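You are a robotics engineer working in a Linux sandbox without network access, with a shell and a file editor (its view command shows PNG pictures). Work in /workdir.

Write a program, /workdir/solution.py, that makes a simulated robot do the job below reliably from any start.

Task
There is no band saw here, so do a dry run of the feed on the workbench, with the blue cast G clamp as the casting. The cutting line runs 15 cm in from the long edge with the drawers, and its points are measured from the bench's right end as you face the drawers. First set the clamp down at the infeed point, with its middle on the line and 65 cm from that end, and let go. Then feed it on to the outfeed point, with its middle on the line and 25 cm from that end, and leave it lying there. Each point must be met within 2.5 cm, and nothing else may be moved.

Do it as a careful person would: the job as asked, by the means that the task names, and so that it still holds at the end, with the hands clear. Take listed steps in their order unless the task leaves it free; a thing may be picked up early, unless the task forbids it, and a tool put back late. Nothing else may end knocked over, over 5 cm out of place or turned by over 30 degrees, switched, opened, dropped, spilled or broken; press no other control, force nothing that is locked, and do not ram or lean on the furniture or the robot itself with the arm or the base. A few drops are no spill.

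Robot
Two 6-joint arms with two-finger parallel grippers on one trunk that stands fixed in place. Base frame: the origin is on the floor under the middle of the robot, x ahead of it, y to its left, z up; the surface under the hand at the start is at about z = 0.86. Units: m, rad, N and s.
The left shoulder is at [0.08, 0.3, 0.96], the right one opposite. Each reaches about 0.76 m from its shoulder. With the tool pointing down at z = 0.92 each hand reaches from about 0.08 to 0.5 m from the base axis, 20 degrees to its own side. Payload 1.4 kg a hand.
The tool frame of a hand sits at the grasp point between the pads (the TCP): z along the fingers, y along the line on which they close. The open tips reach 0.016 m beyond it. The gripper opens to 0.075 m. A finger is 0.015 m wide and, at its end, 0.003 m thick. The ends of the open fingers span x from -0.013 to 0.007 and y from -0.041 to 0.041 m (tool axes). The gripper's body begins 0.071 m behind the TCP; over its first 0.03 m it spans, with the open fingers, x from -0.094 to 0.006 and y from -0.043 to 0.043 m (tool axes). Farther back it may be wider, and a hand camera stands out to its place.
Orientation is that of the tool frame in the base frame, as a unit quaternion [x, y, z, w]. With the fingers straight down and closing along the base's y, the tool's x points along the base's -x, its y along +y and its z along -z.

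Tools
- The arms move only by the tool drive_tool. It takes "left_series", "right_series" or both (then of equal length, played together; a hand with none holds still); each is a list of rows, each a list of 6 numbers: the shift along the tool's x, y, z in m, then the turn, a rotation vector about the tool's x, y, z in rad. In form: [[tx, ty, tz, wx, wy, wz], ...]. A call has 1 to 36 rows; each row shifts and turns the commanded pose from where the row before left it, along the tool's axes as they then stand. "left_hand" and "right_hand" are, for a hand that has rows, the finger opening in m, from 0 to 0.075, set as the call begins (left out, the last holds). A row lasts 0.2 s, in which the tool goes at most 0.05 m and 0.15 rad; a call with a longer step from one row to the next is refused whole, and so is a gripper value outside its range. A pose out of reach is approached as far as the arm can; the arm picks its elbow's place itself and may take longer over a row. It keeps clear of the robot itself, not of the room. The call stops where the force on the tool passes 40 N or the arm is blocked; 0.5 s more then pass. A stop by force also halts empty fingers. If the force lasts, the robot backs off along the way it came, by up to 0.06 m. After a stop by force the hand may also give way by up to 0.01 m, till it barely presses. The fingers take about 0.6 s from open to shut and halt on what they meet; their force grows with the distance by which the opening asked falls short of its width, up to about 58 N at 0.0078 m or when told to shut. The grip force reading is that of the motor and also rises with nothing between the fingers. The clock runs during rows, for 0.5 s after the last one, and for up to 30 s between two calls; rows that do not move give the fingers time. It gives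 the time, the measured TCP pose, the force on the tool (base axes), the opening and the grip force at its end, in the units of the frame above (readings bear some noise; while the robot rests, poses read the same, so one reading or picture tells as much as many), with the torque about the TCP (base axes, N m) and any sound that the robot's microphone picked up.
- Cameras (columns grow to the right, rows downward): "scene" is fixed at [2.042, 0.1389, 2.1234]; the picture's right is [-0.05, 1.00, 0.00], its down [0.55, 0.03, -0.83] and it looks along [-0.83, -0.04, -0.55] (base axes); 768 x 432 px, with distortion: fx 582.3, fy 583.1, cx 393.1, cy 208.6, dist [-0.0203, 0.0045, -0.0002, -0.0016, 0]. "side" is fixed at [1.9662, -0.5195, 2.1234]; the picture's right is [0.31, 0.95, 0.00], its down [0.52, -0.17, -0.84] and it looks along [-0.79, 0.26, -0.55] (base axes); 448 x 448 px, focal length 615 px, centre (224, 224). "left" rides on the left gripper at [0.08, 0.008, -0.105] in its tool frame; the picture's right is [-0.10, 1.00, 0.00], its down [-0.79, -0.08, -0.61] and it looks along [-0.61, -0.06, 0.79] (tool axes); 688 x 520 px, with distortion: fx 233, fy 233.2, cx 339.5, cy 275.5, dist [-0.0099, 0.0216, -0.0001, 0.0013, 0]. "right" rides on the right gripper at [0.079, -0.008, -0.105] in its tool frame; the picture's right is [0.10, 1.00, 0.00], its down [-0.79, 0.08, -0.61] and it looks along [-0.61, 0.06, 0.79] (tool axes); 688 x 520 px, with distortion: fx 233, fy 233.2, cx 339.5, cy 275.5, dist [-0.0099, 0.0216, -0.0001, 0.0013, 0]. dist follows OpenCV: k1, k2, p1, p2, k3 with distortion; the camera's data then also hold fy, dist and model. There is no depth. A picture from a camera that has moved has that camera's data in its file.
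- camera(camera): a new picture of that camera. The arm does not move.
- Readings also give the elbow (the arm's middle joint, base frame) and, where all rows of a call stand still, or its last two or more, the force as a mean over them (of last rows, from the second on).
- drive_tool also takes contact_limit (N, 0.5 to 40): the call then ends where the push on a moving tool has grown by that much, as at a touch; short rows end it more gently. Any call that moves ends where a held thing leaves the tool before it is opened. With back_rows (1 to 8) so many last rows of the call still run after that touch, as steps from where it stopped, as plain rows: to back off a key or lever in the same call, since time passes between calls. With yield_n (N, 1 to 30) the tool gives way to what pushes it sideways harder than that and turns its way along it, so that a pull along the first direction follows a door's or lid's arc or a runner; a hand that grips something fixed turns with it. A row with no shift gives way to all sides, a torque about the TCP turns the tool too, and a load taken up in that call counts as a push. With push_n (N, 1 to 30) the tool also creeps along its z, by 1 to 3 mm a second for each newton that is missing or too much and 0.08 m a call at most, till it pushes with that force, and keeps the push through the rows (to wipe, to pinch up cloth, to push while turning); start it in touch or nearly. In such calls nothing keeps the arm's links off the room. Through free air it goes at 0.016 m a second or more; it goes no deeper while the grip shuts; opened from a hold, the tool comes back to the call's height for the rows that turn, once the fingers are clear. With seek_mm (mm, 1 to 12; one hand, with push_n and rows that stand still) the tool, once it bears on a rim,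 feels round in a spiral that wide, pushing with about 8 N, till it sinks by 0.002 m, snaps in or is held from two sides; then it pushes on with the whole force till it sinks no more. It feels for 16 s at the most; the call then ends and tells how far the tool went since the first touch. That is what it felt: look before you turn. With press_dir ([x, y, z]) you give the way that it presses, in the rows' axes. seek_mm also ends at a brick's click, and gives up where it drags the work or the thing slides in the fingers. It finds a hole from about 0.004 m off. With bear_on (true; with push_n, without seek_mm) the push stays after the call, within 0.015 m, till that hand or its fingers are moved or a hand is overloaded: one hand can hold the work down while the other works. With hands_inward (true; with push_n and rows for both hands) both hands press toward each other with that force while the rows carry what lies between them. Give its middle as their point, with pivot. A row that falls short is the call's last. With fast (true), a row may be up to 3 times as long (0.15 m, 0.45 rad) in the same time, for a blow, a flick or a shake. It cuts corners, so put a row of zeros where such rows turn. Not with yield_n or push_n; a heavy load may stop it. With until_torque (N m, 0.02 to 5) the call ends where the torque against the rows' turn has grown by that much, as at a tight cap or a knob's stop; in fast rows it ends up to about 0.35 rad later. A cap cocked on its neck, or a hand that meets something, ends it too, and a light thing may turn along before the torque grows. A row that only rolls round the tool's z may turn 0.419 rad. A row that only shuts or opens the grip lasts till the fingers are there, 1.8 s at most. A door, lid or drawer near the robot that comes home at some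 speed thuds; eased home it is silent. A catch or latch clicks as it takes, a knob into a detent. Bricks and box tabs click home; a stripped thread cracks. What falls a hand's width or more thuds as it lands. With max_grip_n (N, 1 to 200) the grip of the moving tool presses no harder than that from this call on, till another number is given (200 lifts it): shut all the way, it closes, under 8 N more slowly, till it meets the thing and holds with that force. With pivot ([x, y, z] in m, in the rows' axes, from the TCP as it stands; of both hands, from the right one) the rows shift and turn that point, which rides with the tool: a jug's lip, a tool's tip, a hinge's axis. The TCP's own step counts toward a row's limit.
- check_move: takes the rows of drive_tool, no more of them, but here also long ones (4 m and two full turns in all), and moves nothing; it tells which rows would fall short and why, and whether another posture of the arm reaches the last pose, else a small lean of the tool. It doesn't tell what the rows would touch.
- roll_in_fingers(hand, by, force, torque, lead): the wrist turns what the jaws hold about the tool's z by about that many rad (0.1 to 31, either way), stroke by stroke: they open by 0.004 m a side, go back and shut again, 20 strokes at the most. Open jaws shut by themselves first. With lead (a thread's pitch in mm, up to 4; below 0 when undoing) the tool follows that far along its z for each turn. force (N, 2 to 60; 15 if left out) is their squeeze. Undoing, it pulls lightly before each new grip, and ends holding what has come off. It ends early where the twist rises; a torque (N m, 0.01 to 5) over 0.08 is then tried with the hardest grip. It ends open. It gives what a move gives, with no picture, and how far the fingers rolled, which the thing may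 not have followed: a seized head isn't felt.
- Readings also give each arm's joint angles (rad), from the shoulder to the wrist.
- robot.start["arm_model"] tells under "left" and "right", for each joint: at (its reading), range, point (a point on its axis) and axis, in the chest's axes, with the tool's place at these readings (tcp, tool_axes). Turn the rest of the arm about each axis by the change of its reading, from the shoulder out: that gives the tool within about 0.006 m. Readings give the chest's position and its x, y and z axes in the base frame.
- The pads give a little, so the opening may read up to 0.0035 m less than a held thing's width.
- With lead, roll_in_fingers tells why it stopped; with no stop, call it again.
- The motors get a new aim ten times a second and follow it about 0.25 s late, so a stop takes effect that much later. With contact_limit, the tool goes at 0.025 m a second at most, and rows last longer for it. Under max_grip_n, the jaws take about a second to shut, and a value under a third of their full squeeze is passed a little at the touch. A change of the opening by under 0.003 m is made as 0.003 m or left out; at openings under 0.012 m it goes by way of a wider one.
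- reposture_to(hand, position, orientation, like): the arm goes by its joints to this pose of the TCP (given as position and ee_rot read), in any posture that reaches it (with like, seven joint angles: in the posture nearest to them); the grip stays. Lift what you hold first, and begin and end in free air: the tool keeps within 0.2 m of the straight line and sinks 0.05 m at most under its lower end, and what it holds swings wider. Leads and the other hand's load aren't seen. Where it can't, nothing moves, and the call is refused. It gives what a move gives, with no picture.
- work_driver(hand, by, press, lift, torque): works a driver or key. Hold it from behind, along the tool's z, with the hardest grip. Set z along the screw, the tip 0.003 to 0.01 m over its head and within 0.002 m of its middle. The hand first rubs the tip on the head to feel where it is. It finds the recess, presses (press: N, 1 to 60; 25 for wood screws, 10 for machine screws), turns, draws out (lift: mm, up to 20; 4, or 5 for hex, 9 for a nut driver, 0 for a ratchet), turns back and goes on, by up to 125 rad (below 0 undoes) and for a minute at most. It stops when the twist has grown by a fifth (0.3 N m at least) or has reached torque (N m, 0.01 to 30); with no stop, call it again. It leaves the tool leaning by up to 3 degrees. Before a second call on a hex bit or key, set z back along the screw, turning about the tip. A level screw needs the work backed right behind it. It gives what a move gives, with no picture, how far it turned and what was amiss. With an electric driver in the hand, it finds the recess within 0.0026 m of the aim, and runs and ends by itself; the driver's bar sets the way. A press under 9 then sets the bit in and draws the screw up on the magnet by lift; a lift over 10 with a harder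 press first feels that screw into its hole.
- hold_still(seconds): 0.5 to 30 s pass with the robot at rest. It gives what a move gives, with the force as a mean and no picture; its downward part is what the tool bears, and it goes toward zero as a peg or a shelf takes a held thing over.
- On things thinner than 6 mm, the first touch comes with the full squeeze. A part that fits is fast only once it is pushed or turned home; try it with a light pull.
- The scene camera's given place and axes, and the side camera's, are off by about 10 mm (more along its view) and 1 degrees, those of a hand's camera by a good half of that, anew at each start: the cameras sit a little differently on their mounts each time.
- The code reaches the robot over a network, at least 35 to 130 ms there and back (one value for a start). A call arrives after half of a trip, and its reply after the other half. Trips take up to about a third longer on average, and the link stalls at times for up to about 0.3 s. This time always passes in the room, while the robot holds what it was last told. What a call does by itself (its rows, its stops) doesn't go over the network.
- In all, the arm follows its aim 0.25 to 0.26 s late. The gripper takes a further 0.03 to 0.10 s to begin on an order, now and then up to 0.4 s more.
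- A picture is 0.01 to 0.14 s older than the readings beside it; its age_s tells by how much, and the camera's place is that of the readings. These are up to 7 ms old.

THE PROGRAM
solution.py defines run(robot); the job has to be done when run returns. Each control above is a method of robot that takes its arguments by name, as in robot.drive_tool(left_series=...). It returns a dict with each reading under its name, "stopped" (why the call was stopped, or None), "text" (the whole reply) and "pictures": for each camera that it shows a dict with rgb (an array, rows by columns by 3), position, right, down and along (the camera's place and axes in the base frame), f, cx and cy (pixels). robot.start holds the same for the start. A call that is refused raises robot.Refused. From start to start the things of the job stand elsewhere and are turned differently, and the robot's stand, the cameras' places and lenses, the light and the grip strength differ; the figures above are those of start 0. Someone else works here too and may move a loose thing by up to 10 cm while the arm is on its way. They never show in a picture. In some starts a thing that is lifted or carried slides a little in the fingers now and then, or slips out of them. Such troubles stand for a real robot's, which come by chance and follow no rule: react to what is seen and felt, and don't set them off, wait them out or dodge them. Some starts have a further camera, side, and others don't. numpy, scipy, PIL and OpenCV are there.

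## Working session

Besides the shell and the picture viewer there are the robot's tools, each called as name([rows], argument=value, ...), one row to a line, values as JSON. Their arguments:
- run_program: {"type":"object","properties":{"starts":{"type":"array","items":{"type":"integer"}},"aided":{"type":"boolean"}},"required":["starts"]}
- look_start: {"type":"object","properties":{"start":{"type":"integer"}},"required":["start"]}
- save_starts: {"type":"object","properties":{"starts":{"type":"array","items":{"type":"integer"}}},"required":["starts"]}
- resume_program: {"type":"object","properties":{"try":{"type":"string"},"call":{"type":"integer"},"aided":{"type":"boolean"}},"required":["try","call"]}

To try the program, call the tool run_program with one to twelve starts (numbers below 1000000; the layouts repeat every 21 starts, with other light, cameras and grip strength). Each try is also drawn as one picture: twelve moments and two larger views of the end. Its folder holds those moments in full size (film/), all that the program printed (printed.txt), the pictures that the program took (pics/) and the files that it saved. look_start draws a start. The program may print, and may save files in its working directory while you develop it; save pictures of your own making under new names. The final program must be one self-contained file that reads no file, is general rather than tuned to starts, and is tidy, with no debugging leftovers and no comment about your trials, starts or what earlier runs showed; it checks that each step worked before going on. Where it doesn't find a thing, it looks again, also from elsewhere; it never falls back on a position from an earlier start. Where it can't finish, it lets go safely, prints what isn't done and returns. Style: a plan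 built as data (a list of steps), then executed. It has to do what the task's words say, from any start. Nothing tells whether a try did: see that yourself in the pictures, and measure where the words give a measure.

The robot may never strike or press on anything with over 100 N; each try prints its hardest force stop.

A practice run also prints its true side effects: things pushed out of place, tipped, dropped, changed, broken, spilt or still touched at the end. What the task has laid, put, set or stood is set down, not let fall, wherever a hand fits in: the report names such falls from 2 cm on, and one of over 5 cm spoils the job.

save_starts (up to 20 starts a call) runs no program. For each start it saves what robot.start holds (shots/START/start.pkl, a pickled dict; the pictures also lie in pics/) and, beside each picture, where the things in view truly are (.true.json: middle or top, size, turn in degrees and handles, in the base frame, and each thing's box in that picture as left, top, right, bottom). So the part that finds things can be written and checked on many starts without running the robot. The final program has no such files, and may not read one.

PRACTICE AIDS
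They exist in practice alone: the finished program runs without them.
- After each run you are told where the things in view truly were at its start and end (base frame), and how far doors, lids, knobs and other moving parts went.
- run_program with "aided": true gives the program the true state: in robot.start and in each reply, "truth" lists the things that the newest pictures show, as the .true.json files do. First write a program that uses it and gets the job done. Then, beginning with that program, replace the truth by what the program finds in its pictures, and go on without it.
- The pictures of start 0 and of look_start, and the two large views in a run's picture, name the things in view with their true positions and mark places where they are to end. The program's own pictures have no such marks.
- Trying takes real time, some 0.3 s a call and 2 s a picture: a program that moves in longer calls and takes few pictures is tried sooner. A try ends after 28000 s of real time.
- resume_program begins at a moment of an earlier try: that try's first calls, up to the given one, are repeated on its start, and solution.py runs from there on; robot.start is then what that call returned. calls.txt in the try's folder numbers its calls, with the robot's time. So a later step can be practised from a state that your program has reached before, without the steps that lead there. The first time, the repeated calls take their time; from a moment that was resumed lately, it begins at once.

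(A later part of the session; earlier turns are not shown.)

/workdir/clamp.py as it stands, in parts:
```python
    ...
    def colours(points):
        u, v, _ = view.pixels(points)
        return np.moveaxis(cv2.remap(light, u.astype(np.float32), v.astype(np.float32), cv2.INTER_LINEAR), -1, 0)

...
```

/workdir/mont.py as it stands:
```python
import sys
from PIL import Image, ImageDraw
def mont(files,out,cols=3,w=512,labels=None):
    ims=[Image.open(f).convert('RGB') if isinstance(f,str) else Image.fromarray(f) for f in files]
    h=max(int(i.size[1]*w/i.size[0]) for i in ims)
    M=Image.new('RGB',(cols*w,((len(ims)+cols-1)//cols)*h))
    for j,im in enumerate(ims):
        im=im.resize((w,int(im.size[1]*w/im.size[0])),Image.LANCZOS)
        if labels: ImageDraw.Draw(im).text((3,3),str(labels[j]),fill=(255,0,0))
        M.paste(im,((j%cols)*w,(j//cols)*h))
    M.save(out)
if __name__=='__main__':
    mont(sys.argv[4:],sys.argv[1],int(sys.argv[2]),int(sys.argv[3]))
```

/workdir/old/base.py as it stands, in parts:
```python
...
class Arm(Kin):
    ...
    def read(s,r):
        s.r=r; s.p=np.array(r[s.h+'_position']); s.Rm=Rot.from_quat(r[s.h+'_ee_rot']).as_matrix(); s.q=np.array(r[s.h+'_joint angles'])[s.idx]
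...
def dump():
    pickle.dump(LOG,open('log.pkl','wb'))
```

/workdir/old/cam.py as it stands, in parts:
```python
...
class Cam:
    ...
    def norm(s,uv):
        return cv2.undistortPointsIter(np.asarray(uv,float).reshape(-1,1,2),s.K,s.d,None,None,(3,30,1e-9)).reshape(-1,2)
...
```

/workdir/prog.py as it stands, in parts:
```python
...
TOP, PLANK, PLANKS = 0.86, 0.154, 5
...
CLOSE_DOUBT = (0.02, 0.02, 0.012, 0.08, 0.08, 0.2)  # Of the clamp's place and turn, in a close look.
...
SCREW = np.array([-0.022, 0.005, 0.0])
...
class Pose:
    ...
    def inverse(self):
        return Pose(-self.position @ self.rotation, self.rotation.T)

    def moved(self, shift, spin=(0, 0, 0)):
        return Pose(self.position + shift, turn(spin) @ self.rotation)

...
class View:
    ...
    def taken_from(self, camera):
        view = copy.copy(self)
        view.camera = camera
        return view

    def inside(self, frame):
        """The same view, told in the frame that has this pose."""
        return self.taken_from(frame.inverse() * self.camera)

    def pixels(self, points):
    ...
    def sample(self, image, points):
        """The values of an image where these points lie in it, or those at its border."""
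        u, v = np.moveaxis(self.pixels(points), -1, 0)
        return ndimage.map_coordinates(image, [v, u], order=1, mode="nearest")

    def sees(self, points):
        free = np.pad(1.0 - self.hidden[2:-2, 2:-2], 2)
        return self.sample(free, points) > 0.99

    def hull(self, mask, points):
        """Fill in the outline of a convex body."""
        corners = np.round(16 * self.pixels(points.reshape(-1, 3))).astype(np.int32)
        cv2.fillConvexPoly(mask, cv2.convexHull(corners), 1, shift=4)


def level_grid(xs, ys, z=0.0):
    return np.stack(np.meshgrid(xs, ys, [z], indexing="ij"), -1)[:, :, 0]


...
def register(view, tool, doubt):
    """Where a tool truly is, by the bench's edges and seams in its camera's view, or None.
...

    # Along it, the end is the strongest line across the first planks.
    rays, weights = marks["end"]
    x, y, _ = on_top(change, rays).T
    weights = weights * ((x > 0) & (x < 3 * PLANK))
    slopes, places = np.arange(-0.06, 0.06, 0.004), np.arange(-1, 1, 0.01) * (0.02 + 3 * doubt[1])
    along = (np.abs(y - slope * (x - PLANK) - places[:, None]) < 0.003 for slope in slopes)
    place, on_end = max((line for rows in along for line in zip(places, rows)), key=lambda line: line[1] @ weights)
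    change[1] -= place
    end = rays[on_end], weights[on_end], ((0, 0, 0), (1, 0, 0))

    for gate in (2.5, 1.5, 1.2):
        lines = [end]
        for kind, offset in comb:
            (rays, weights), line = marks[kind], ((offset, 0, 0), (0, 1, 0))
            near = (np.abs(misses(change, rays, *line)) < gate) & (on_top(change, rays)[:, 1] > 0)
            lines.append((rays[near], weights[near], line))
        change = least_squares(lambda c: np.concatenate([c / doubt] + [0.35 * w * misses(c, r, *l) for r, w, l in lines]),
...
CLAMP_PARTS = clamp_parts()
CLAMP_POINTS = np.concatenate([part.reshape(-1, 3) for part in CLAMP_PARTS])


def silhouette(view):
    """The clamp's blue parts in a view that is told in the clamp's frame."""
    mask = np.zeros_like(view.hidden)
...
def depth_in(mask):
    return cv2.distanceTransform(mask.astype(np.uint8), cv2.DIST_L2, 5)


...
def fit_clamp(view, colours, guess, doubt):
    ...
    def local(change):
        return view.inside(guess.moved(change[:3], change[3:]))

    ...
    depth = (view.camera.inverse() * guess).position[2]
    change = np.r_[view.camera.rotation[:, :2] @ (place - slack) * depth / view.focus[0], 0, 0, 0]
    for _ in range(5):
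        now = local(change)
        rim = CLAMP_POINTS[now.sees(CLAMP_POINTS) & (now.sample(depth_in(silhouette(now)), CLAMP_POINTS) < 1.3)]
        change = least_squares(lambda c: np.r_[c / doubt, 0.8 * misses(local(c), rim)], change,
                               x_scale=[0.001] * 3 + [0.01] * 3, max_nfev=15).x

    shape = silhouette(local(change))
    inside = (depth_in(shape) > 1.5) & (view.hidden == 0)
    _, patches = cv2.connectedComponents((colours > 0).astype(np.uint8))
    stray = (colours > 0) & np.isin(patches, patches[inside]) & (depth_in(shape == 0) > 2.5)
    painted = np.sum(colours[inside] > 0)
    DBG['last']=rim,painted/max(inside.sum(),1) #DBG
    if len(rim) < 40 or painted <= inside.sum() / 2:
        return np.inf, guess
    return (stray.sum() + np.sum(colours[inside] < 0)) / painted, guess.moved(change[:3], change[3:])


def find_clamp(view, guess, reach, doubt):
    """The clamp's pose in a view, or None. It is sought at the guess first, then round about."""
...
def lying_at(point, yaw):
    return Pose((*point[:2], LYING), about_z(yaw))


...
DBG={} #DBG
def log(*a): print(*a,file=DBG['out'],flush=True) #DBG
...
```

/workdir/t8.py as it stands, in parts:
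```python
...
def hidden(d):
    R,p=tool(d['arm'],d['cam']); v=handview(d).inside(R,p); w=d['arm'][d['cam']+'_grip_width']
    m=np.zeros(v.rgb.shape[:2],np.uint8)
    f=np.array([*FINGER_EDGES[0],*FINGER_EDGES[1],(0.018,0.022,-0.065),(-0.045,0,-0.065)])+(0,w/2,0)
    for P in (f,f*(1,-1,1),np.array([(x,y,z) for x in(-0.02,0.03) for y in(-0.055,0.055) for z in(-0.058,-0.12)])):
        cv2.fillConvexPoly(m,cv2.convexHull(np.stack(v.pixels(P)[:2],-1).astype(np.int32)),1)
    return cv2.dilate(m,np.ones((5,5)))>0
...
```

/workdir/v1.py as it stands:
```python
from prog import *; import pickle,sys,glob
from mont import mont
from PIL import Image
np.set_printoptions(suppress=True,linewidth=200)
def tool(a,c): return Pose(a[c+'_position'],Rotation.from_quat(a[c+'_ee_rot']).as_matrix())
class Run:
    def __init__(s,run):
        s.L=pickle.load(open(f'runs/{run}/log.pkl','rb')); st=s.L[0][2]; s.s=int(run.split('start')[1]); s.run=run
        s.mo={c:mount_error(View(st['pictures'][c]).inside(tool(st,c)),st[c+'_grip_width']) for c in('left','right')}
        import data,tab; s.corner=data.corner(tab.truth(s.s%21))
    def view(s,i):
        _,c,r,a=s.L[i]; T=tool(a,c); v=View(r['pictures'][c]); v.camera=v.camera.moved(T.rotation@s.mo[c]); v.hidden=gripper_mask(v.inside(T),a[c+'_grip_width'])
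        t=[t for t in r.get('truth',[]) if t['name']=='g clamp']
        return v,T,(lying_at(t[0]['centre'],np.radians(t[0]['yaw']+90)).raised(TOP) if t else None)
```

View /workdir/a.png

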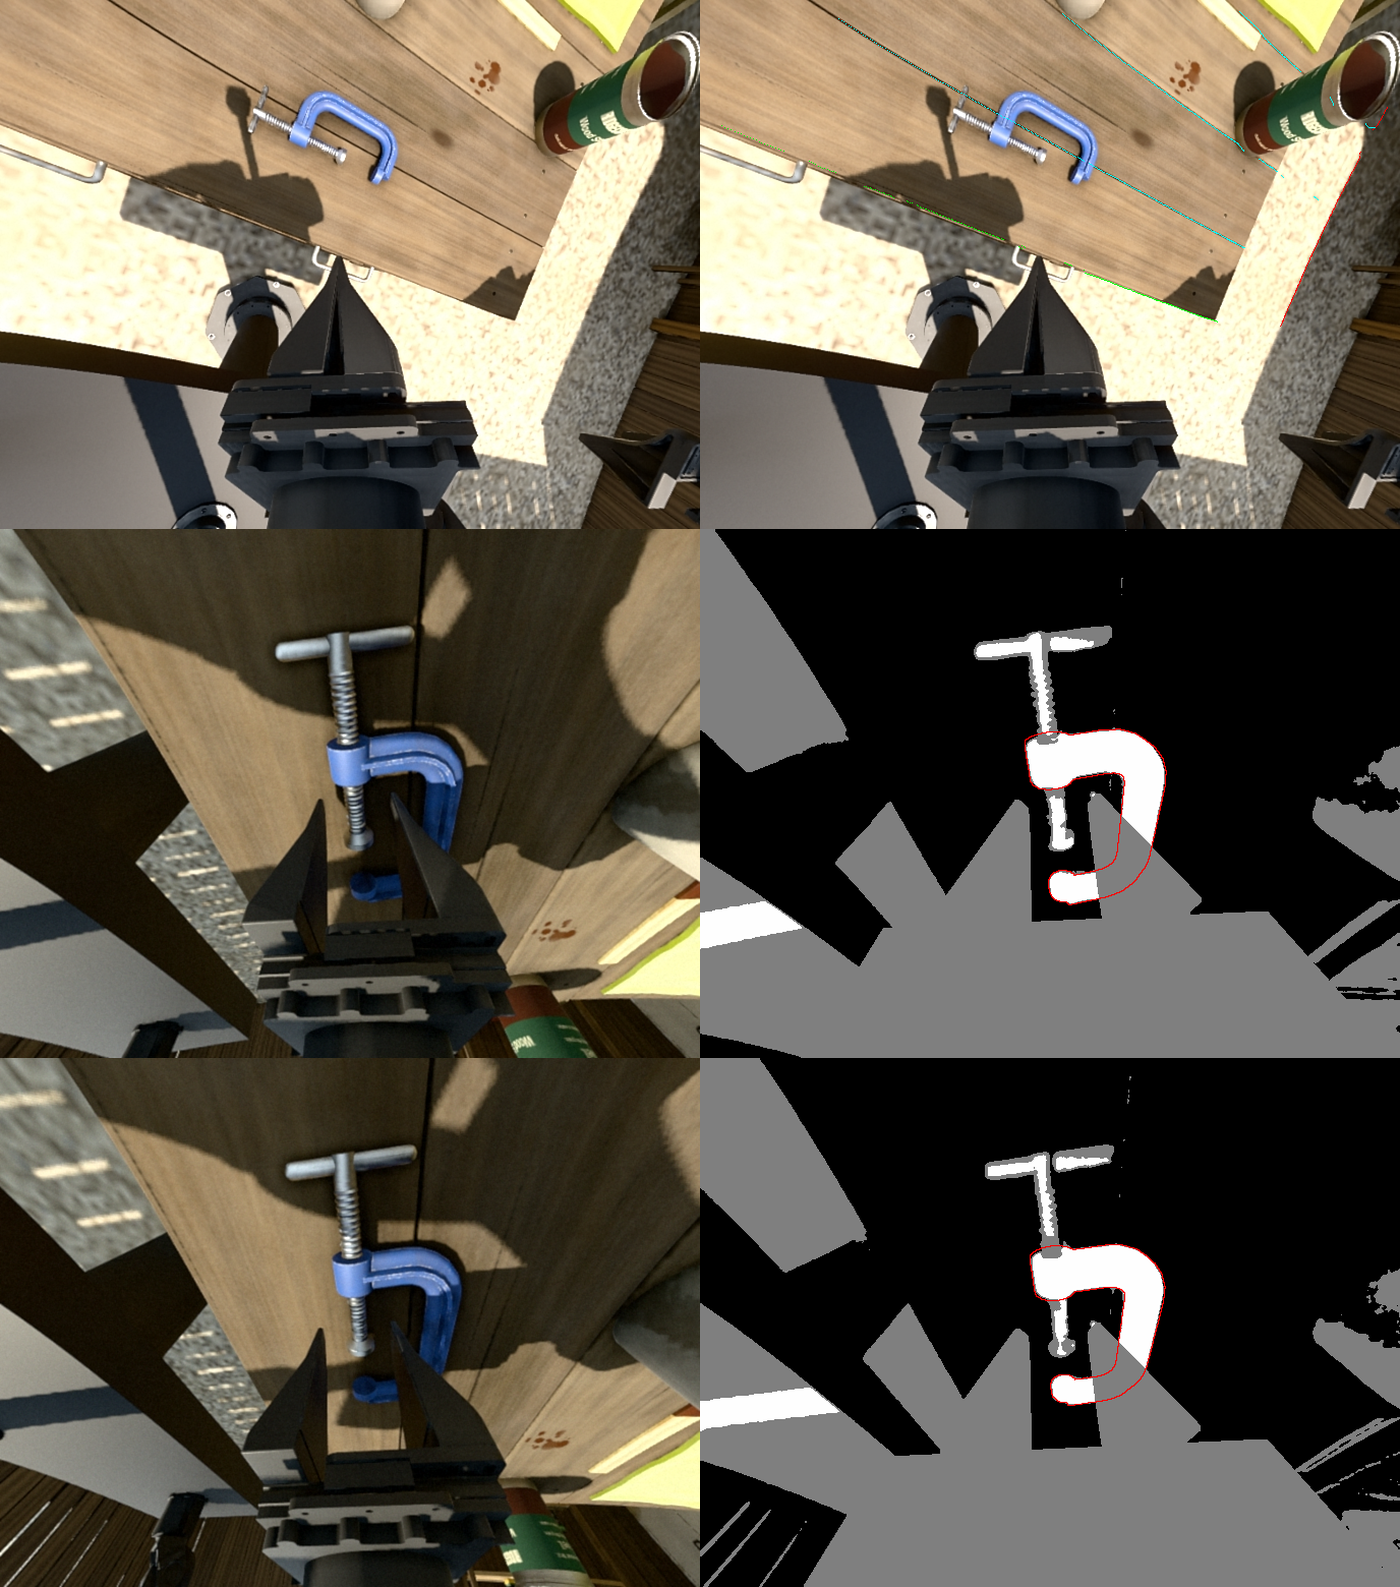

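```bash
cd /workdir && nproc && python3 - <<'E'
s=open('prog.py').read()
def rep(a,b):
    global s
    assert s.count(a)==1,a
    s=s.replace(a,b)
rep('''CLAMP_POINTS = np.concatenate([part.reshape(-1, 3) for part in CLAMP_PARTS])
''','''CLAMP_POINTS = np.concatenate([part.reshape(-1, 3) for part in CLAMP_PARTS])
# Boxes round the screw and the tommy bar, whose steel may mirror the blue of the sky.
CLAMP_STEEL = [np.array(list(itertools.product(*sides))) + (SCREW[0], 0, 0) for sides in (
    ((-0.009, 0.009), (-0.025, 0.11), (-0.009, 0.009)), ((-0.045, 0.045), (0.082, 0.11), (-0.012, 0.012)))]
''')
rep('''    stray = (colours > 0) & np.isin(patches, patches[inside]) & (depth_in(shape == 0) > 2.5)
''','''    for box in CLAMP_STEEL:
        local(change).hull(shape, box)
    stray = (colours > 0) & np.isin(patches, patches[inside]) & (depth_in(shape == 0) > 2.5)
''')
open('prog.py','w').write(s)
E
cat > v2.py <<'E'
from v1 import *
from multiprocessing import Pool
import os
def do(run):
    cv2.setNumThreads(1); R=Run(run); out=[]
    for i in range(1,len(R.L)):
        v,T,c=R.view(i)
        if T.position[2]>1.0 or c is None: continue
        p=find_clamp(v,c,(0.12,0.12),CLOSE_DOUBT); P=DBG['pose']
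        o=v.rgb.astype(np.uint8).copy(); vi=v.inside(P); sh=silhouette(vi); st=np.zeros_like(sh)
        for b in CLAMP_STEEL: vi.hull(st,b)
        m=np.stack([127+127*DBG['colours']]*3,-1).astype(np.uint8)
        for im in(o,m):
            im[(cv2.dilate(sh,np.ones((3,3)))-sh)>0]=(255,0,0); im[(cv2.dilate(st,np.ones((3,3)))-st)>0]=(0,255,0)
        u,w=np.clip(v.pixels(P.position),(150,150),(o.shape[1]-150,o.shape[0]-150)).astype(int)
        out.append((min(DBG['shares']),run,i,DBG['shares'],((P.position-c.position)*1000).round(0),np.hstack([x[w-150:w+150,u-150:u+150] for x in(o,m)])))
    return out
if __name__=='__main__':
    runs=sorted(os.path.basename(d) for p in sys.argv[1:] for d in glob.glob(f'runs/{p}'))
    A=sorted(sum(Pool(4).map(do,runs,1),[]),key=lambda a:-a[0])
    print(len(A),np.percentile([a[0] for a in A],[50,90,95,99]))
    for a in A[:12]: print(a[:5])
    mont([a[5] for a in A[:12]],'a.png',3,520,[f'{a[1]} {a[2]} {a[0]}' for a in A[:12]])
E
time OMP_NUM_THREADS=1 python3 v2.py '009_*' '010_*'
```

```text
2
240 [0.003   0.012   0.016   0.02822]
(0.043, '010_start106', 17, [0.043, 0.044, 0.045, 0.043], array([ 1., -2., -3.]))
(0.033, '009_start86', 24, [0.036, 0.033, 0.037, 0.035], array([ 4., -4., -6.]))
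(0.029, '009_start85', 5, [0.029, 0.029, 0.037, 0.029], array([ 2., -6., -5.]))
(0.027, '009_start85', 4, [0.027, 0.028, 0.276, 0.535], array([ 1., -5., -5.]))
(0.024, '009_start86', 13, [0.024, 0.024, 0.024, 0.269], array([ 3., -3., -6.]))
(0.024, '009_start86', 23, [0.024, 0.024, 0.098, 0.527], array([ 3., -4., -7.]))
(0.022, '009_start86', 14, [0.023, 0.022, 0.023, 0.022], array([ 4., -2., -7.]))
(0.019, '010_start116', 8, [0.019], array([  8., -10.,   6.]))
(0.018, '009_start86', 9, [0.018], array([ 3., -2., -6.]))
(0.018, '010_start106', 5, [0.018], array([ 2., -1., -5.]))
(0.018, '010_start107', 15, [0.018], array([ 4., -4., -7.]))
(0.016, '010_start107', 19, [0.016], array([ 0., 12.,  9.]))
real	0m13.219s
user	0m24.565s
sys	0m0.823s
```

View /workdir/a.png

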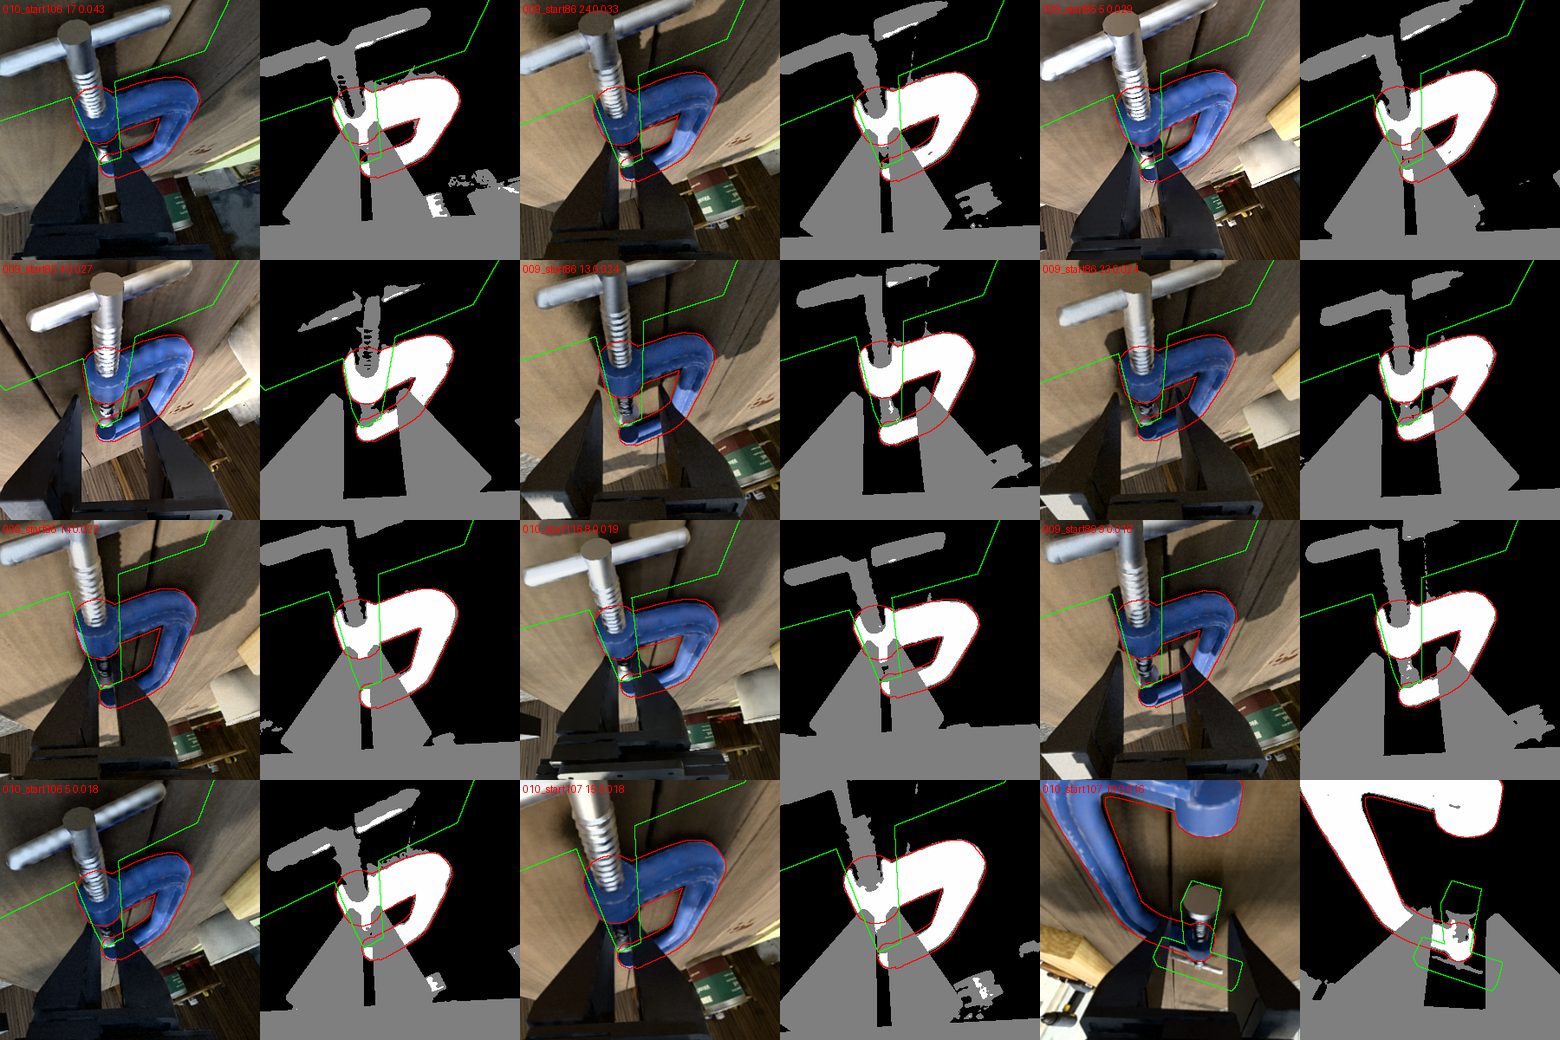

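```bash
cd /workdir && python3 - <<'E'
s=open('prog.py').read()
def rep(a,b):
    global s
    assert s.count(a)==1,a
    s=s.replace(a,b)
rep('''    shape = silhouette(local(change))
    inside = (depth_in(shape) > 1.5) & (view.hidden == 0)
    _, patches = cv2.connectedComponents((colours > 0).astype(np.uint8))
    for box in CLAMP_STEEL:
        local(change).hull(shape, box)
    stray = (colours > 0) & np.isin(patches, patches[inside]) & (depth_in(shape == 0) > 2.5)
''','''    shape, ignored = silhouette(local(change)), view.hidden.copy()
    for box in CLAMP_STEEL:
        local(change).hull(ignored, box)
    inside, blue = (depth_in(shape) > 1.5) & (ignored == 0), (colours > 0) & (ignored == 0)
    _, patches = cv2.connectedComponents(blue.astype(np.uint8))
    stray = blue & np.isin(patches, patches[inside]) & (depth_in(shape == 0) > 2.5)
''')
rep("    painted = np.sum(colours[inside] > 0)\n","    painted = np.sum(blue & inside)\n")
open('prog.py','w').write(s)
E
OMP_NUM_THREADS=1 python3 v2.py '009_*' '010_*'
cat > v3.py <<'E'
# all overview pictures -> cache of (view, tool, true clamp, corner)
from v1 import *
import os
def items(pats):
    for run in sorted(os.path.basename(d) for p in pats for d in glob.glob(f'runs/{p}')):
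        R=Run(run); last=None
        for i in range(1,len(R.L)):
            if R.L[i][0] not in('pic','C','D','E') or R.L[i][1] not in('left','right'): continue
            v,T,c=R.view(i)
            if T.position[2]<1.0: continue
            key=(R.L[i][1],T.position.round(2).tolist())
            if key==last: continue
            last=key
            yield run,i,R.L[i][1],v,T,c,R.corner
def do(a):
    cv2.setNumThreads(1)
    run,i,cam,v,T,c,corner=a
    B=Pose([0.358,-0.45,TOP]); v=v.inside(B); T=B.inverse()*T
    true=register(v,T,np.array([0.05,0.05,0.007,0.055,0.055,0.055])); ch=DBG['change']; err=np.r_[B.position[:2]-ch[:2]-corner]
    s=f"{run} {i} {cam[0]} {(err*1000).round(0)} {np.degrees(ch[3:]).round(1)} {DBG['n']} {DBG['score']:.1f} {DBG['second']:.1f} end {DBG.get('end')}"
    e=np.array([9,9])
    if true and c:
        v=v.taken_from(true*T.inverse()*v.camera)
        f=find_clamp(v,lying_at((0.22,0.45),0),(0.25,0.45),(0.02,0.02,0.001,0.01,0.01,0.2)); e=DBG['pose'].position[:2]-c.position[:2]+corner
        s+=f" {min(DBG['shares'])} err {(e*1000).round(0)} b {DBG['pose'].position[1]:.2f}"
    return s+('' if true else ' NONE'),e,cam,DBG['score']-DBG['second'],DBG.get('end'),min(DBG['shares']) if true and c else 0
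if __name__=='__main__':
    from multiprocessing import Pool
    A=Pool(2).map(do,list(items(sys.argv[1:])),1)
    open('v3.txt','w').write('\n'.join(a[0] for a in A)+'\n')
    print(len(A))
    for cam in('left','right'):
        E=np.array([a[1] for a in A if a[2]==cam and np.abs(a[1]).max()<0.03])*1000; print(cam,len(E),E.mean(0).round(1),E.std(0).round(1),np.abs(E).max(0).round(1))
    print('-- bad');  [print(a[0]) for a in A if np.linalg.norm(a[1])>0.008 or a[5]>0.025]
    print('-- comb margin'); [print(a[0]) for a in sorted(A,key=lambda a:a[3])[:6]]
    if A[0][4]: print('-- end margin'); [print(a[0]) for a in sorted(A,key=lambda a:-a[4][1]/max(a[4][0],1e-9))[:8]]
E
python3 - <<'E'
s=open('/workdir/prog.py').read()
a="    change[1] -= place\n"
s=s.replace(a,"    V=np.array([(np.abs(y - slope * (x - PLANK) - places[:, None]) < 0.003)@weights for slope in slopes]).max(0); DBG['end']=round(float(V.max())),round(float(V[np.abs(places-place)>0.015].max())) #DBG\n"+a)
open('/workdir/prog.py','w').write(s)
E
time OMP_NUM_THREADS=1 python3 v3.py '00[789]_*' '010_*'
```

```text
240 [0.      0.005   0.009   0.01361]
(0.016, '010_start107', 19, [0.016], array([ 0., 12.,  9.]))
(0.015, '010_start107', 5, [0.015], array([ 1., 11.,  8.]))
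(0.014, '010_start108', 5, [0.014], array([ 1.,  2., -1.]))
(0.013, '010_start107', 20, [0.013], array([3., 4., 5.]))
(0.012, '010_start121', 7, [0.012], array([ 1.,  2., -4.]))
(0.012, '010_start122', 15, [0.012], array([ 2., -1., -3.]))
(0.01, '009_start85', 13, [0.01], array([ 5., -4., -5.]))
(0.01, '009_start85', 15, [0.01], array([ 6., -3., -8.]))
(0.01, '010_start124', 17, [0.01], array([ 2., 12., 10.]))
(0.01, '010_start124', 18, [0.01], array([5., 5., 8.]))
(0.009, '009_start85', 14, [0.009], array([ 5., -3., -6.]))
(0.009, '010_start108', 4, [0.009], array([ 2.,  2., -3.]))
121
left 79 [-0.7  2.2] [0.5 2.4] [ 1.8 10.7]
right 34 [-0.9  0.5] [0.5 2.6] [2.8 7.3]
-- bad
009_start86 10 l [ 7. 18.] [-1.  -2.2  1.1] [164, 164, 343, 235, 84, 5] 42.3 33.3 end (165, 128) 0.001 err [ -0. -11.] b 0.44
010_start109 1 l [-154.   -1.] [0.3 2.1 0.3] [150, 105, 29, 272, 221, 104] 36.8 36.4 end (151, 53) NONE
010_start109 6 r [-139.    7.] [ 4.5 -5.1 -1.3] [128, 96, 29, 272, 183, 83] 36.7 35.7 end (128, 43) NONE
010_start120 1 l [  -1. -168.] [ 1.9 -0.4 -1.2] [198, 242, 336, 220, 80, 0] 39.2 28.3 end (199, 197) 0.001 err [ -0. 172.] b 0.62
010_start120 6 r [-151.   -2.] [ 2.2 -7.  -1.6] [123, 54, 23, 0, 7, 14] 18.3 18.2 end (124, 106) NONE
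010_start121 3 r [-151.    9.] [-1.5 -2.6  1.2] [156, 121, 37, 398, 161, 99] 41.4 38.7 end (157, 53) NONE
010_start121 8 r [-151.    8.] [-1.5 -2.6  1.2] [156, 121, 40, 349, 204, 99] 40.8 36.7 end (156, 54) 0.002 err [153. -10.] b 0.37
010_start121 18 l [-149.   12.] [ 0.5 -0.8 -0.7] [130, 117, 111, 334, 225, 87] 43.8 43.1 end (131, 59) 0.001 err [153.  -7.] b 0.38
010_start121 23 r [-151.    8.] [-1.6 -2.6  1.2] [147, 120, 41, 387, 201, 101] 43.3 40.5 end (148, 57) 0.008 err [152.  -6.] b 0.25
-- comb margin
010_start120 6 r [-151.   -2.] [ 2.2 -7.  -1.6] [123, 54, 23, 0, 7, 14] 18.3 18.2 end (124, 106) NONE
010_start109 1 l [-154.   -1.] [0.3 2.1 0.3] [150, 105, 29, 272, 221, 104] 36.8 36.4 end (151, 53) NONE
010_start121 18 l [-149.   12.] [ 0.5 -0.8 -0.7] [130, 117, 111, 334, 225, 87] 43.8 43.1 end (131, 59) 0.001 err [153.  -7.] b 0.38
010_start109 6 r [-139.    7.] [ 4.5 -5.1 -1.3] [128, 96, 29, 272, 183, 83] 36.7 35.7 end (128, 43) NONE
010_start121 13 l [3. 1.] [ 0.5  0.4 -0.6] [156, 237, 345, 224, 91, 8] 43.9 42.6 end (156, 112) 0.003 err [-1.  1.] b 0.65
010_start109 16 l [ -1. -10.] [0.2 3.  0.2] [157, 188, 343, 224, 111, 11] 41.7 40.1 end (158, 70) 0.001 err [-0.  2.] b 0.45
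-- end margin
010_start120 1 l [  -1. -168.] [ 1.9 -0.4 -1.2] [198, 242, 336, 220, 80, 0] 39.2 28.3 end (199, 197) 0.001 err [ -0. 172.] b 0.62
010_start120 6 r [-151.   -2.] [ 2.2 -7.  -1.6] [123, 54, 23, 0, 7, 14] 18.3 18.2 end (124, 106) NONE
009_start86 1 l [5. 7.] [-1.4 -1.5  0.8] [184, 257, 255, 187, 67, 1] 41.6 32.9 end (184, 148) 0.0 err [ 0. -1.] b 0.37
009_start86 10 l [ 7. 18.] [-1.  -2.2  1.1] [164, 164, 343, 235, 84, 5] 42.3 33.3 end (165, 128) 0.001 err [ -0. -11.] b 0.44
009_start86 20 l [6. 3.] [-1.  -1.   0.8] [170, 206, 342, 234, 108, 9] 42.6 31.5 end (171, 127) 0.004 err [-1.  2.] b 0.65
010_start121 13 l [3. 1.] [ 0.5  0.4 -0.6] [156, 237, 345, 224, 91, 8] 43.9 42.6 end (156, 112) 0.003 err [-1.  1.] b 0.65
009_start86 15 l [6. 3.] [-1.  -1.1  0.9] [165, 205, 344, 243, 122, 9] 42.7 29.8 end (165, 118) 0.003 err [-1.  1.] b 0.66
010_start109 11 l [-1. -9.] [0.1 3.1 0.1] [155, 193, 345, 240, 130, 10] 39.9 35.7 end (155, 90) 0.003 err [-1.  1.] b 0.65
real	0m55.307s
user	1m38.996s
sys	0m5.274s
```

```bash
cd /workdir && python3 - <<'E'
from v1 import *
ims=[];lab=[]
for run,i in(('010_start109',1),('010_start109',6),('010_start121',8),('010_start121',18),('009_start86',10),('010_start120',6)):
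    R=Run(run); v,T,c=R.view(i)
    B=Pose([0.358,-0.45,TOP]); vi=v.inside(B); Tb=B.inverse()*T
    t=register(vi,Tb,np.array([0.05,0.05,0.007,0.055,0.055,0.055])); ch=DBG['change']; t=Tb.moved(ch[:3],ch[3:])
    vv=vi.taken_from(t*Tb.inverse()*vi.camera)
    im=v.rgb.astype(np.uint8).copy()
    for g,col in zip(DBG['groups'],[(255,0,0),(0,255,0)]+[(0,255,255)]*5):
        for p in vv.pixels(g): cv2.circle(im,tuple(np.round(p).astype(int)),0,col,-1)
    ims.append(im); lab.append(f'{run} {i}')
mont(ims,'a.png',2,720,lab)
E
```

```text
(no output)
```

View /workdir/a.png

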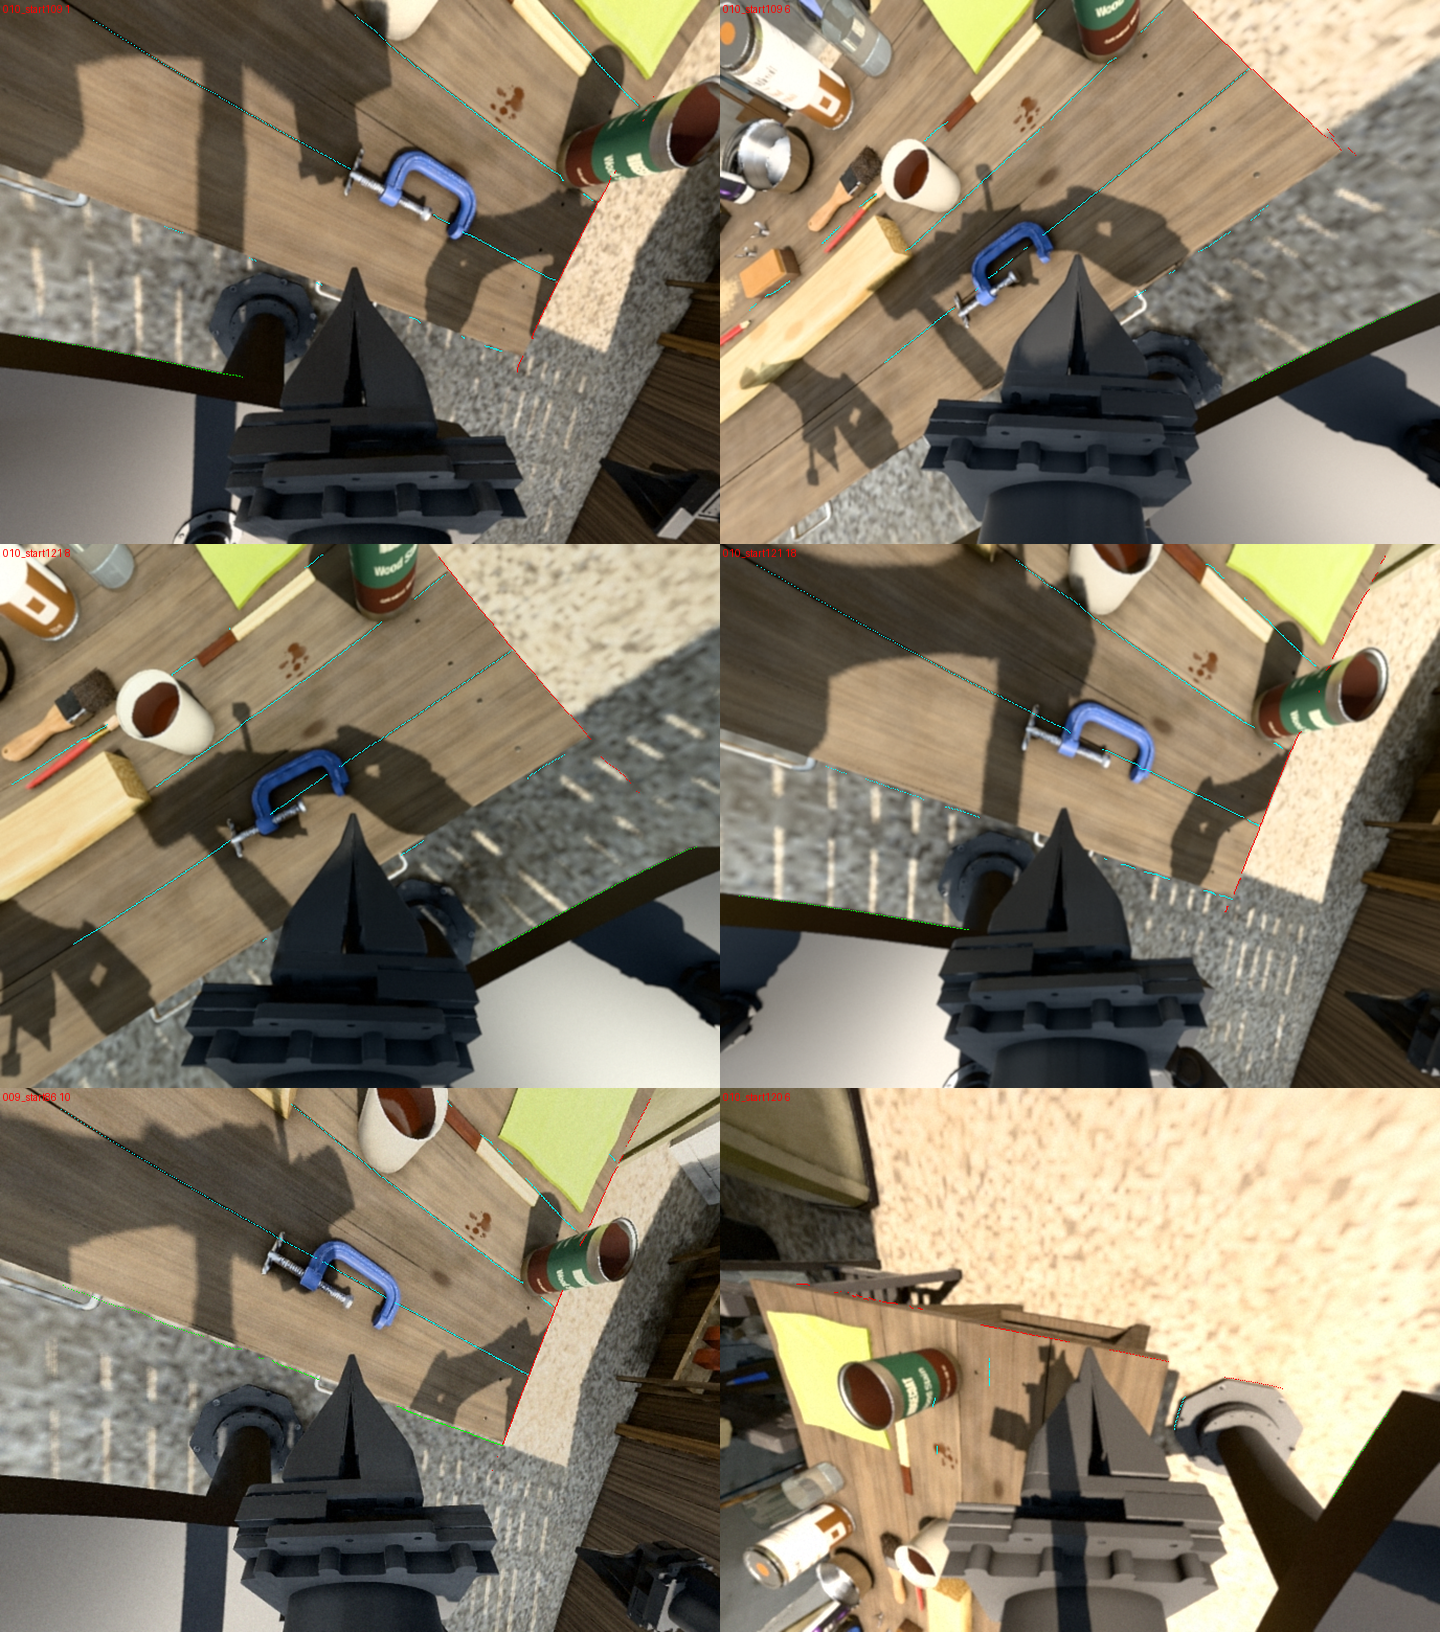

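```bash
cd /workdir && cat > v4.py <<'E'
from v3 import *
import matplotlib
E
python3 - <<'E'
from v3 import *
ims=[];lab=[];seen=set()
for run,i,cam,v,T,c,corner in items(['007_*','008_*','009_*','010_*']):
    if (run,cam) in seen or (run,i)==('010_start120',6): continue
    seen.add((run,cam))
    B=Pose([*corner,TOP]); vi=v.inside(B); Tb=B.inverse()*T
    t=register(vi,Tb,np.array([0.015,0.015,0.007,0.055,0.055,0.055]))
    if t is None: print(run,i,'none'); continue
    vv=vi.taken_from(t*Tb.inverse()*vi.camera)
    L=np.log(cv2.GaussianBlur(v.rgb,(0,0),1)+10); ch=L[...,0]-L[...,2]
    def st(x0,x1,y0,y1,im=ch):
        g=level_grid(np.arange(x0,x1,0.003),np.arange(y0,y1,0.003)); return vv.sample(im,g)[vv.sees(g)]
    ref=np.median(st(0.1,0.3,0.15,0.7)); P=lambda a:np.percentile(a-ref,[5,50,95]).round(2)
    print(run,cam[0],round(ref,2),'in-edge',P(st(0.005,0.04,0,0.8)),'in-end',P(st(0,0.28,0.005,0.04)),'out-edge',P(st(-0.12,-0.01,0,0.8)),'out-end',P(st(0,0.28,-0.15,-0.01)))
E
```

```text
008_start63 l 0.39 in-edge [-0.07  0.01  0.04] in-end [-0.05  0.01  0.05] out-edge [-0.45 -0.28 -0.14] out-end [-0.19 -0.14 -0.11]
008_start63 r 0.46 in-edge [-0.03 -0.    0.05] in-end [-0.03 -0.    0.04] out-edge [-0.34 -0.18 -0.13] out-end [-0.22 -0.17 -0.13]
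008_start64 l 0.25 in-edge [-0.08  0.01  0.04] in-end [-0.01  0.01  0.04] out-edge [-0.48 -0.16 -0.11] out-end [-0.15 -0.1  -0.07]
008_start64 r 0.26 in-edge [-0.07  0.01  0.04] in-end [-0.02  0.    0.03] out-edge [-0.51 -0.14 -0.08] out-end [-0.16 -0.12 -0.08]
008_start71 l 0.23 in-edge [-0.07  0.02  0.05] in-end [-0.07  0.01  0.04] out-edge [-0.46 -0.19 -0.1 ] out-end [-0.18 -0.11 -0.06]
008_start71 r 0.23 in-edge [-0.07  0.01  0.05] in-end [-0.01  0.02  0.04] out-edge [-0.24 -0.13 -0.08] out-end [-0.17 -0.12 -0.08]
008_start74 l 0.17 in-edge [-0.06  0.01  0.07] in-end [-0.05  0.04  0.07] out-edge [-0.5  -0.22 -0.08] out-end [-0.11 -0.07 -0.03]
008_start74 r 0.3 in-edge [-0.06  0.01  0.06] in-end [-0.    0.03  0.05] out-edge [-0.21 -0.12 -0.07] out-end [-0.15 -0.11 -0.07]
008_start81 l 0.14 in-edge [-0.12 -0.06  0.03] in-end [-0.14 -0.06  0.03] out-edge [-0.56 -0.14 -0.08] out-end [-0.14 -0.1  -0.07]
008_start81 r 0.15 in-edge [-0.14 -0.    0.03] in-end [-0.02  0.    0.03] out-edge [-0.15 -0.12 -0.08] out-end [-0.15 -0.12 -0.08]
009_start85 l 0.28 in-edge [-0.05  0.02  0.06] in-end [-0.05  0.01  0.04] out-edge [-0.43 -0.2  -0.15] out-end [-0.14 -0.08 -0.05]
009_start85 r 0.27 in-edge [-0.04  0.03  0.08] in-end [-0.    0.03  0.05] out-edge [-0.46 -0.2  -0.15] out-end [-0.18 -0.11 -0.06]
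009_start86 l 0.31 in-edge [-0.08  0.02  0.06] in-end [-0.05 -0.01  0.04] out-edge [-0.49 -0.25 -0.11] out-end [-0.14 -0.11 -0.07]
009_start86 r 0.33 in-edge [-0.07  0.02  0.05] in-end [-0.    0.03  0.05] out-edge [-0.29 -0.25 -0.17] out-end [-0.19 -0.14 -0.07]
009_start95 l 0.33 in-edge [-0.05  0.02  0.11] in-end [-0.01  0.03  0.14] out-edge [-0.78 -0.17 -0.08] out-end [-0.16 -0.13 -0.1 ]
009_start95 r 0.24 in-edge [-0.05  0.01  0.04] in-end [-0.02  0.01  0.04] out-edge [-0.18 -0.14 -0.1 ] out-end [-0.19 -0.15 -0.1 ]
010_start105 l 0.44 in-edge [-0.03  0.02  0.18] in-end [-0.02  0.04  0.17] out-edge [-0.41 -0.31  0.46] out-end [-0.22 -0.18 -0.13]
010_start105 r 0.44 in-edge [-0.04  0.    0.13] in-end [-0.04 -0.01  0.03] out-edge [-0.38 -0.21 -0.15] out-end [-0.25 -0.2  -0.16]
010_start106 l 0.2 in-edge [-0.09 -0.03  0.04] in-end [-0.08 -0.    0.03] out-edge [-0.35 -0.14 -0.1 ] out-end [-0.14 -0.1  -0.07]
010_start106 r 0.19 in-edge [-0.08  0.01  0.05] in-end [-0.01  0.01  0.04] out-edge [-0.43 -0.12 -0.07] out-end [-0.15 -0.11 -0.07]
010_start107 l 0.38 in-edge [-0.09 -0.03  0.03] in-end [-0.08 -0.02  0.02] out-edge [-0.34 -0.16 -0.11] out-end [-0.17 -0.12 -0.09]
010_start107 r 0.37 in-edge [-0.02  0.01  0.05] in-end [-0.02  0.01  0.03] out-edge [-0.18 -0.14 -0.08] out-end [-0.18 -0.14 -0.09]
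010_start108 l 0.38 in-edge [-0.04  0.    0.06] in-end [-0.02  0.01  0.09] out-edge [-0.54 -0.3  -0.15] out-end [-0.32 -0.25 -0.17]
010_start108 r 0.49 in-edge [-0.02  0.01  0.06] in-end [-0.02  0.01  0.04] out-edge [-0.29 -0.18 -0.1 ] out-end [-0.23 -0.17 -0.11]
010_start109 l 0.38 in-edge [-0.06  0.01  0.05] in-end [-0.03  0.02  0.06] out-edge [-0.61 -0.29 -0.18] out-end [-0.3  -0.13 -0.08]
010_start109 r 0.36 in-edge [-0.08  0.02  0.05] in-end [-0.01  0.02  0.04] out-edge [-0.57 -0.27 -0.19] out-end [-0.3  -0.15 -0.09]
010_start113 l 0.28 in-edge [-0.08  0.02  0.06] in-end [-0.07  0.02  0.06] out-edge [-0.5  -0.19 -0.07] out-end [-0.15 -0.09 -0.05]
010_start113 r 0.26 in-edge [-0.09  0.02  0.06] in-end [0.   0.03 0.05] out-edge [-0.26 -0.15 -0.08] out-end [-0.15 -0.11 -0.06]
010_start116 l 0.29 in-edge [-0.09 -0.02  0.04] in-end [-0.08 -0.04  0.03] out-edge [-0.45 -0.15 -0.06] out-end [-0.23 -0.14 -0.08]
010_start116 r 0.33 in-edge [-0.11  0.01  0.04] in-end [-0.02  0.01  0.03] out-edge [-0.28 -0.21 -0.09] out-end [-0.28 -0.18 -0.08]
010_start119 l 0.39 in-edge [-0.02  0.01  0.06] in-end [-0.02  0.01  0.04] out-edge [-0.64 -0.2  -0.11] out-end [-0.19 -0.15 -0.11]
010_start119 r 0.36 in-edge [-0.01  0.02  0.12] in-end [-0.01  0.01  0.04] out-edge [-0.29 -0.16 -0.1 ] out-end [-0.23 -0.17 -0.11]
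010_start120 l 0.42 in-edge [-0.02  0.02  0.1 ] in-end [-0.01  0.02  0.14] out-edge [-0.36 -0.28 -0.18] out-end [-0.31 -0.25 -0.17]
010_start121 l 0.36 in-edge [-0.06  0.01  0.04] in-end [-0.01  0.03  0.09] out-edge [-0.6  -0.29 -0.18] out-end [-0.31 -0.14 -0.1 ]
010_start121 r 0.36 in-edge [-0.05 -0.    0.05] in-end [-0.03 -0.    0.03] out-edge [-0.68 -0.31 -0.17] out-end [-0.33 -0.17 -0.12]
010_start122 l 0.28 in-edge [-0.1  -0.01  0.03] in-end [-0.07  0.01  0.04] out-edge [-0.42 -0.15 -0.11] out-end [-0.16 -0.12 -0.09]
010_start122 r 0.3 in-edge [-0.1   0.01  0.05] in-end [-0.01  0.01  0.04] out-edge [-0.26 -0.14 -0.07] out-end [-0.19 -0.14 -0.09]
010_start124 l 0.26 in-edge [-0.12  0.    0.03] in-end [-0.11  0.01  0.03] out-edge [-0.33 -0.15 -0.11] out-end [-0.16 -0.12 -0.09]
010_start124 r 0.25 in-edge [-0.12  0.01  0.04] in-end [-0.02  0.01  0.03] out-edge [-0.25 -0.13 -0.08] out-end [-0.17 -0.13 -0.09]
```

```bash
cd /workdir && python3 - <<'E'
import pickle
print([(t,c) for t,c,_,_ in pickle.load(open('runs/007_start42/log.pkl','rb'))])
E
sed -i "s/not in('pic','C','D','E')/not in('pic','C','D','E','survey')/" v3.py
cat > v4.py <<'E'
from v3 import *
seen=set(); D=[]
for run,i,cam,v,T,c,corner in items(['007_*','008_*','009_*','010_*']):
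    if (run,cam) in seen or (run,i)==('010_start120',6): continue
    seen.add((run,cam))
    B=Pose([*corner,TOP]); vi=v.inside(B); Tb=B.inverse()*T
    t=register(vi,Tb,np.array([0.015,0.015,0.007,0.055,0.055,0.055]))
    if t is None: print(run,i,'none'); continue
    vv=vi.taken_from(t*Tb.inverse()*vi.camera)
    L=np.log(v.rgb+10)
    def st(x0,x1,y0,y1):
        g=level_grid(np.arange(x0,x1,0.002),np.arange(y0,y1,0.002)); a=np.stack([ndimage.gaussian_filter(vv.sample(L[...,k],g),3) for k in range(3)],-1); return a[vv.sees(g)]
    D.append((run,cam,st(0.1,0.3,0.15,0.7),st(0.006,0.024,0,0.8),st(0,0.28,0.006,0.024),st(-0.12,-0.01,0,0.8),st(0,0.28,-0.15,-0.01)))
pickle.dump(D,open('v4.pkl','wb'))
E
OMP_NUM_THREADS=1 python3 v4.py; python3 - <<'E'
import pickle,numpy as np
np.set_printoptions(suppress=True,linewidth=200,precision=2)
D=pickle.load(open('/workdir/v4.pkl','rb')); print(len(D))
for k in(0,0.05,0.1,0.15):
  for a,b in((0.03,0.08),(0.05,0.08)):
    f=lambda x:x[:,0]-x[:,2]-k*x.mean(1)
    W=np.array([[np.clip(1+(f(x)-np.median(f(d[2]))+a)/b,0,1).mean() if len(x) else np.nan for x in d[3:]] for d in D])
    print(k,a,b,'in min',np.nanmin(W[:,:2],0),'p10',np.nanpercentile(W[:,:2],10,0),'out max',np.nanmax(W[:,2:],0),'p90',np.nanpercentile(W[:,2:],90,0))
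E
```

```text
[('start', ''), ('free', 'scene'), ('survey', 'right'), ('A', 'right'), ('B', 'right'), ('pre', 'scene'), ('hover', 'left'), ('pre', 'scene'), ('hover', 'left'), ('low', 'left'), ('down', 'left'), ('shut', 'left'), ('lifted', 'left'), ('lifted', 'scene'), ('carried', 'left'), ('placed', 'left'), ('after', 'left'), ('in', 'scene'), ('A', 'right'), ('B', 'right')]
49
0 0.03 0.08 in min [0.55 0.5 ] p10 [0.85 0.93] out max [0.4  0.83] p90 [0.29 0.35]
0 0.05 0.08 in min [0.69 0.6 ] p10 [0.92 0.99] out max [0.48 0.94] p90 [0.35 0.58]
0.05 0.03 0.08 in min [0.65 0.59] p10 [0.9  0.96] out max [0.39 0.32] p90 [0.23 0.1 ]
0.05 0.05 0.08 in min [0.79 0.72] p10 [0.96 1.  ] out max [0.4  0.54] p90 [0.27 0.27]
0.1 0.03 0.08 in min [0.76 0.72] p10 [0.93 0.95] out max [0.4  0.02] p90 [0.23 0.01]
0.1 0.05 0.08 in min [0.89 0.86] p10 [0.98 0.99] out max [0.4  0.11] p90 [0.24 0.06]
0.15 0.03 0.08 in min [0.44 0.39] p10 [0.92 0.93] out max [0.4 0. ] p90 [0.24 0.  ]
0.15 0.05 0.08 in min [0.61 0.62] p10 [0.97 0.98] out max [0.41 0.02] p90 [0.24 0.  ]
```

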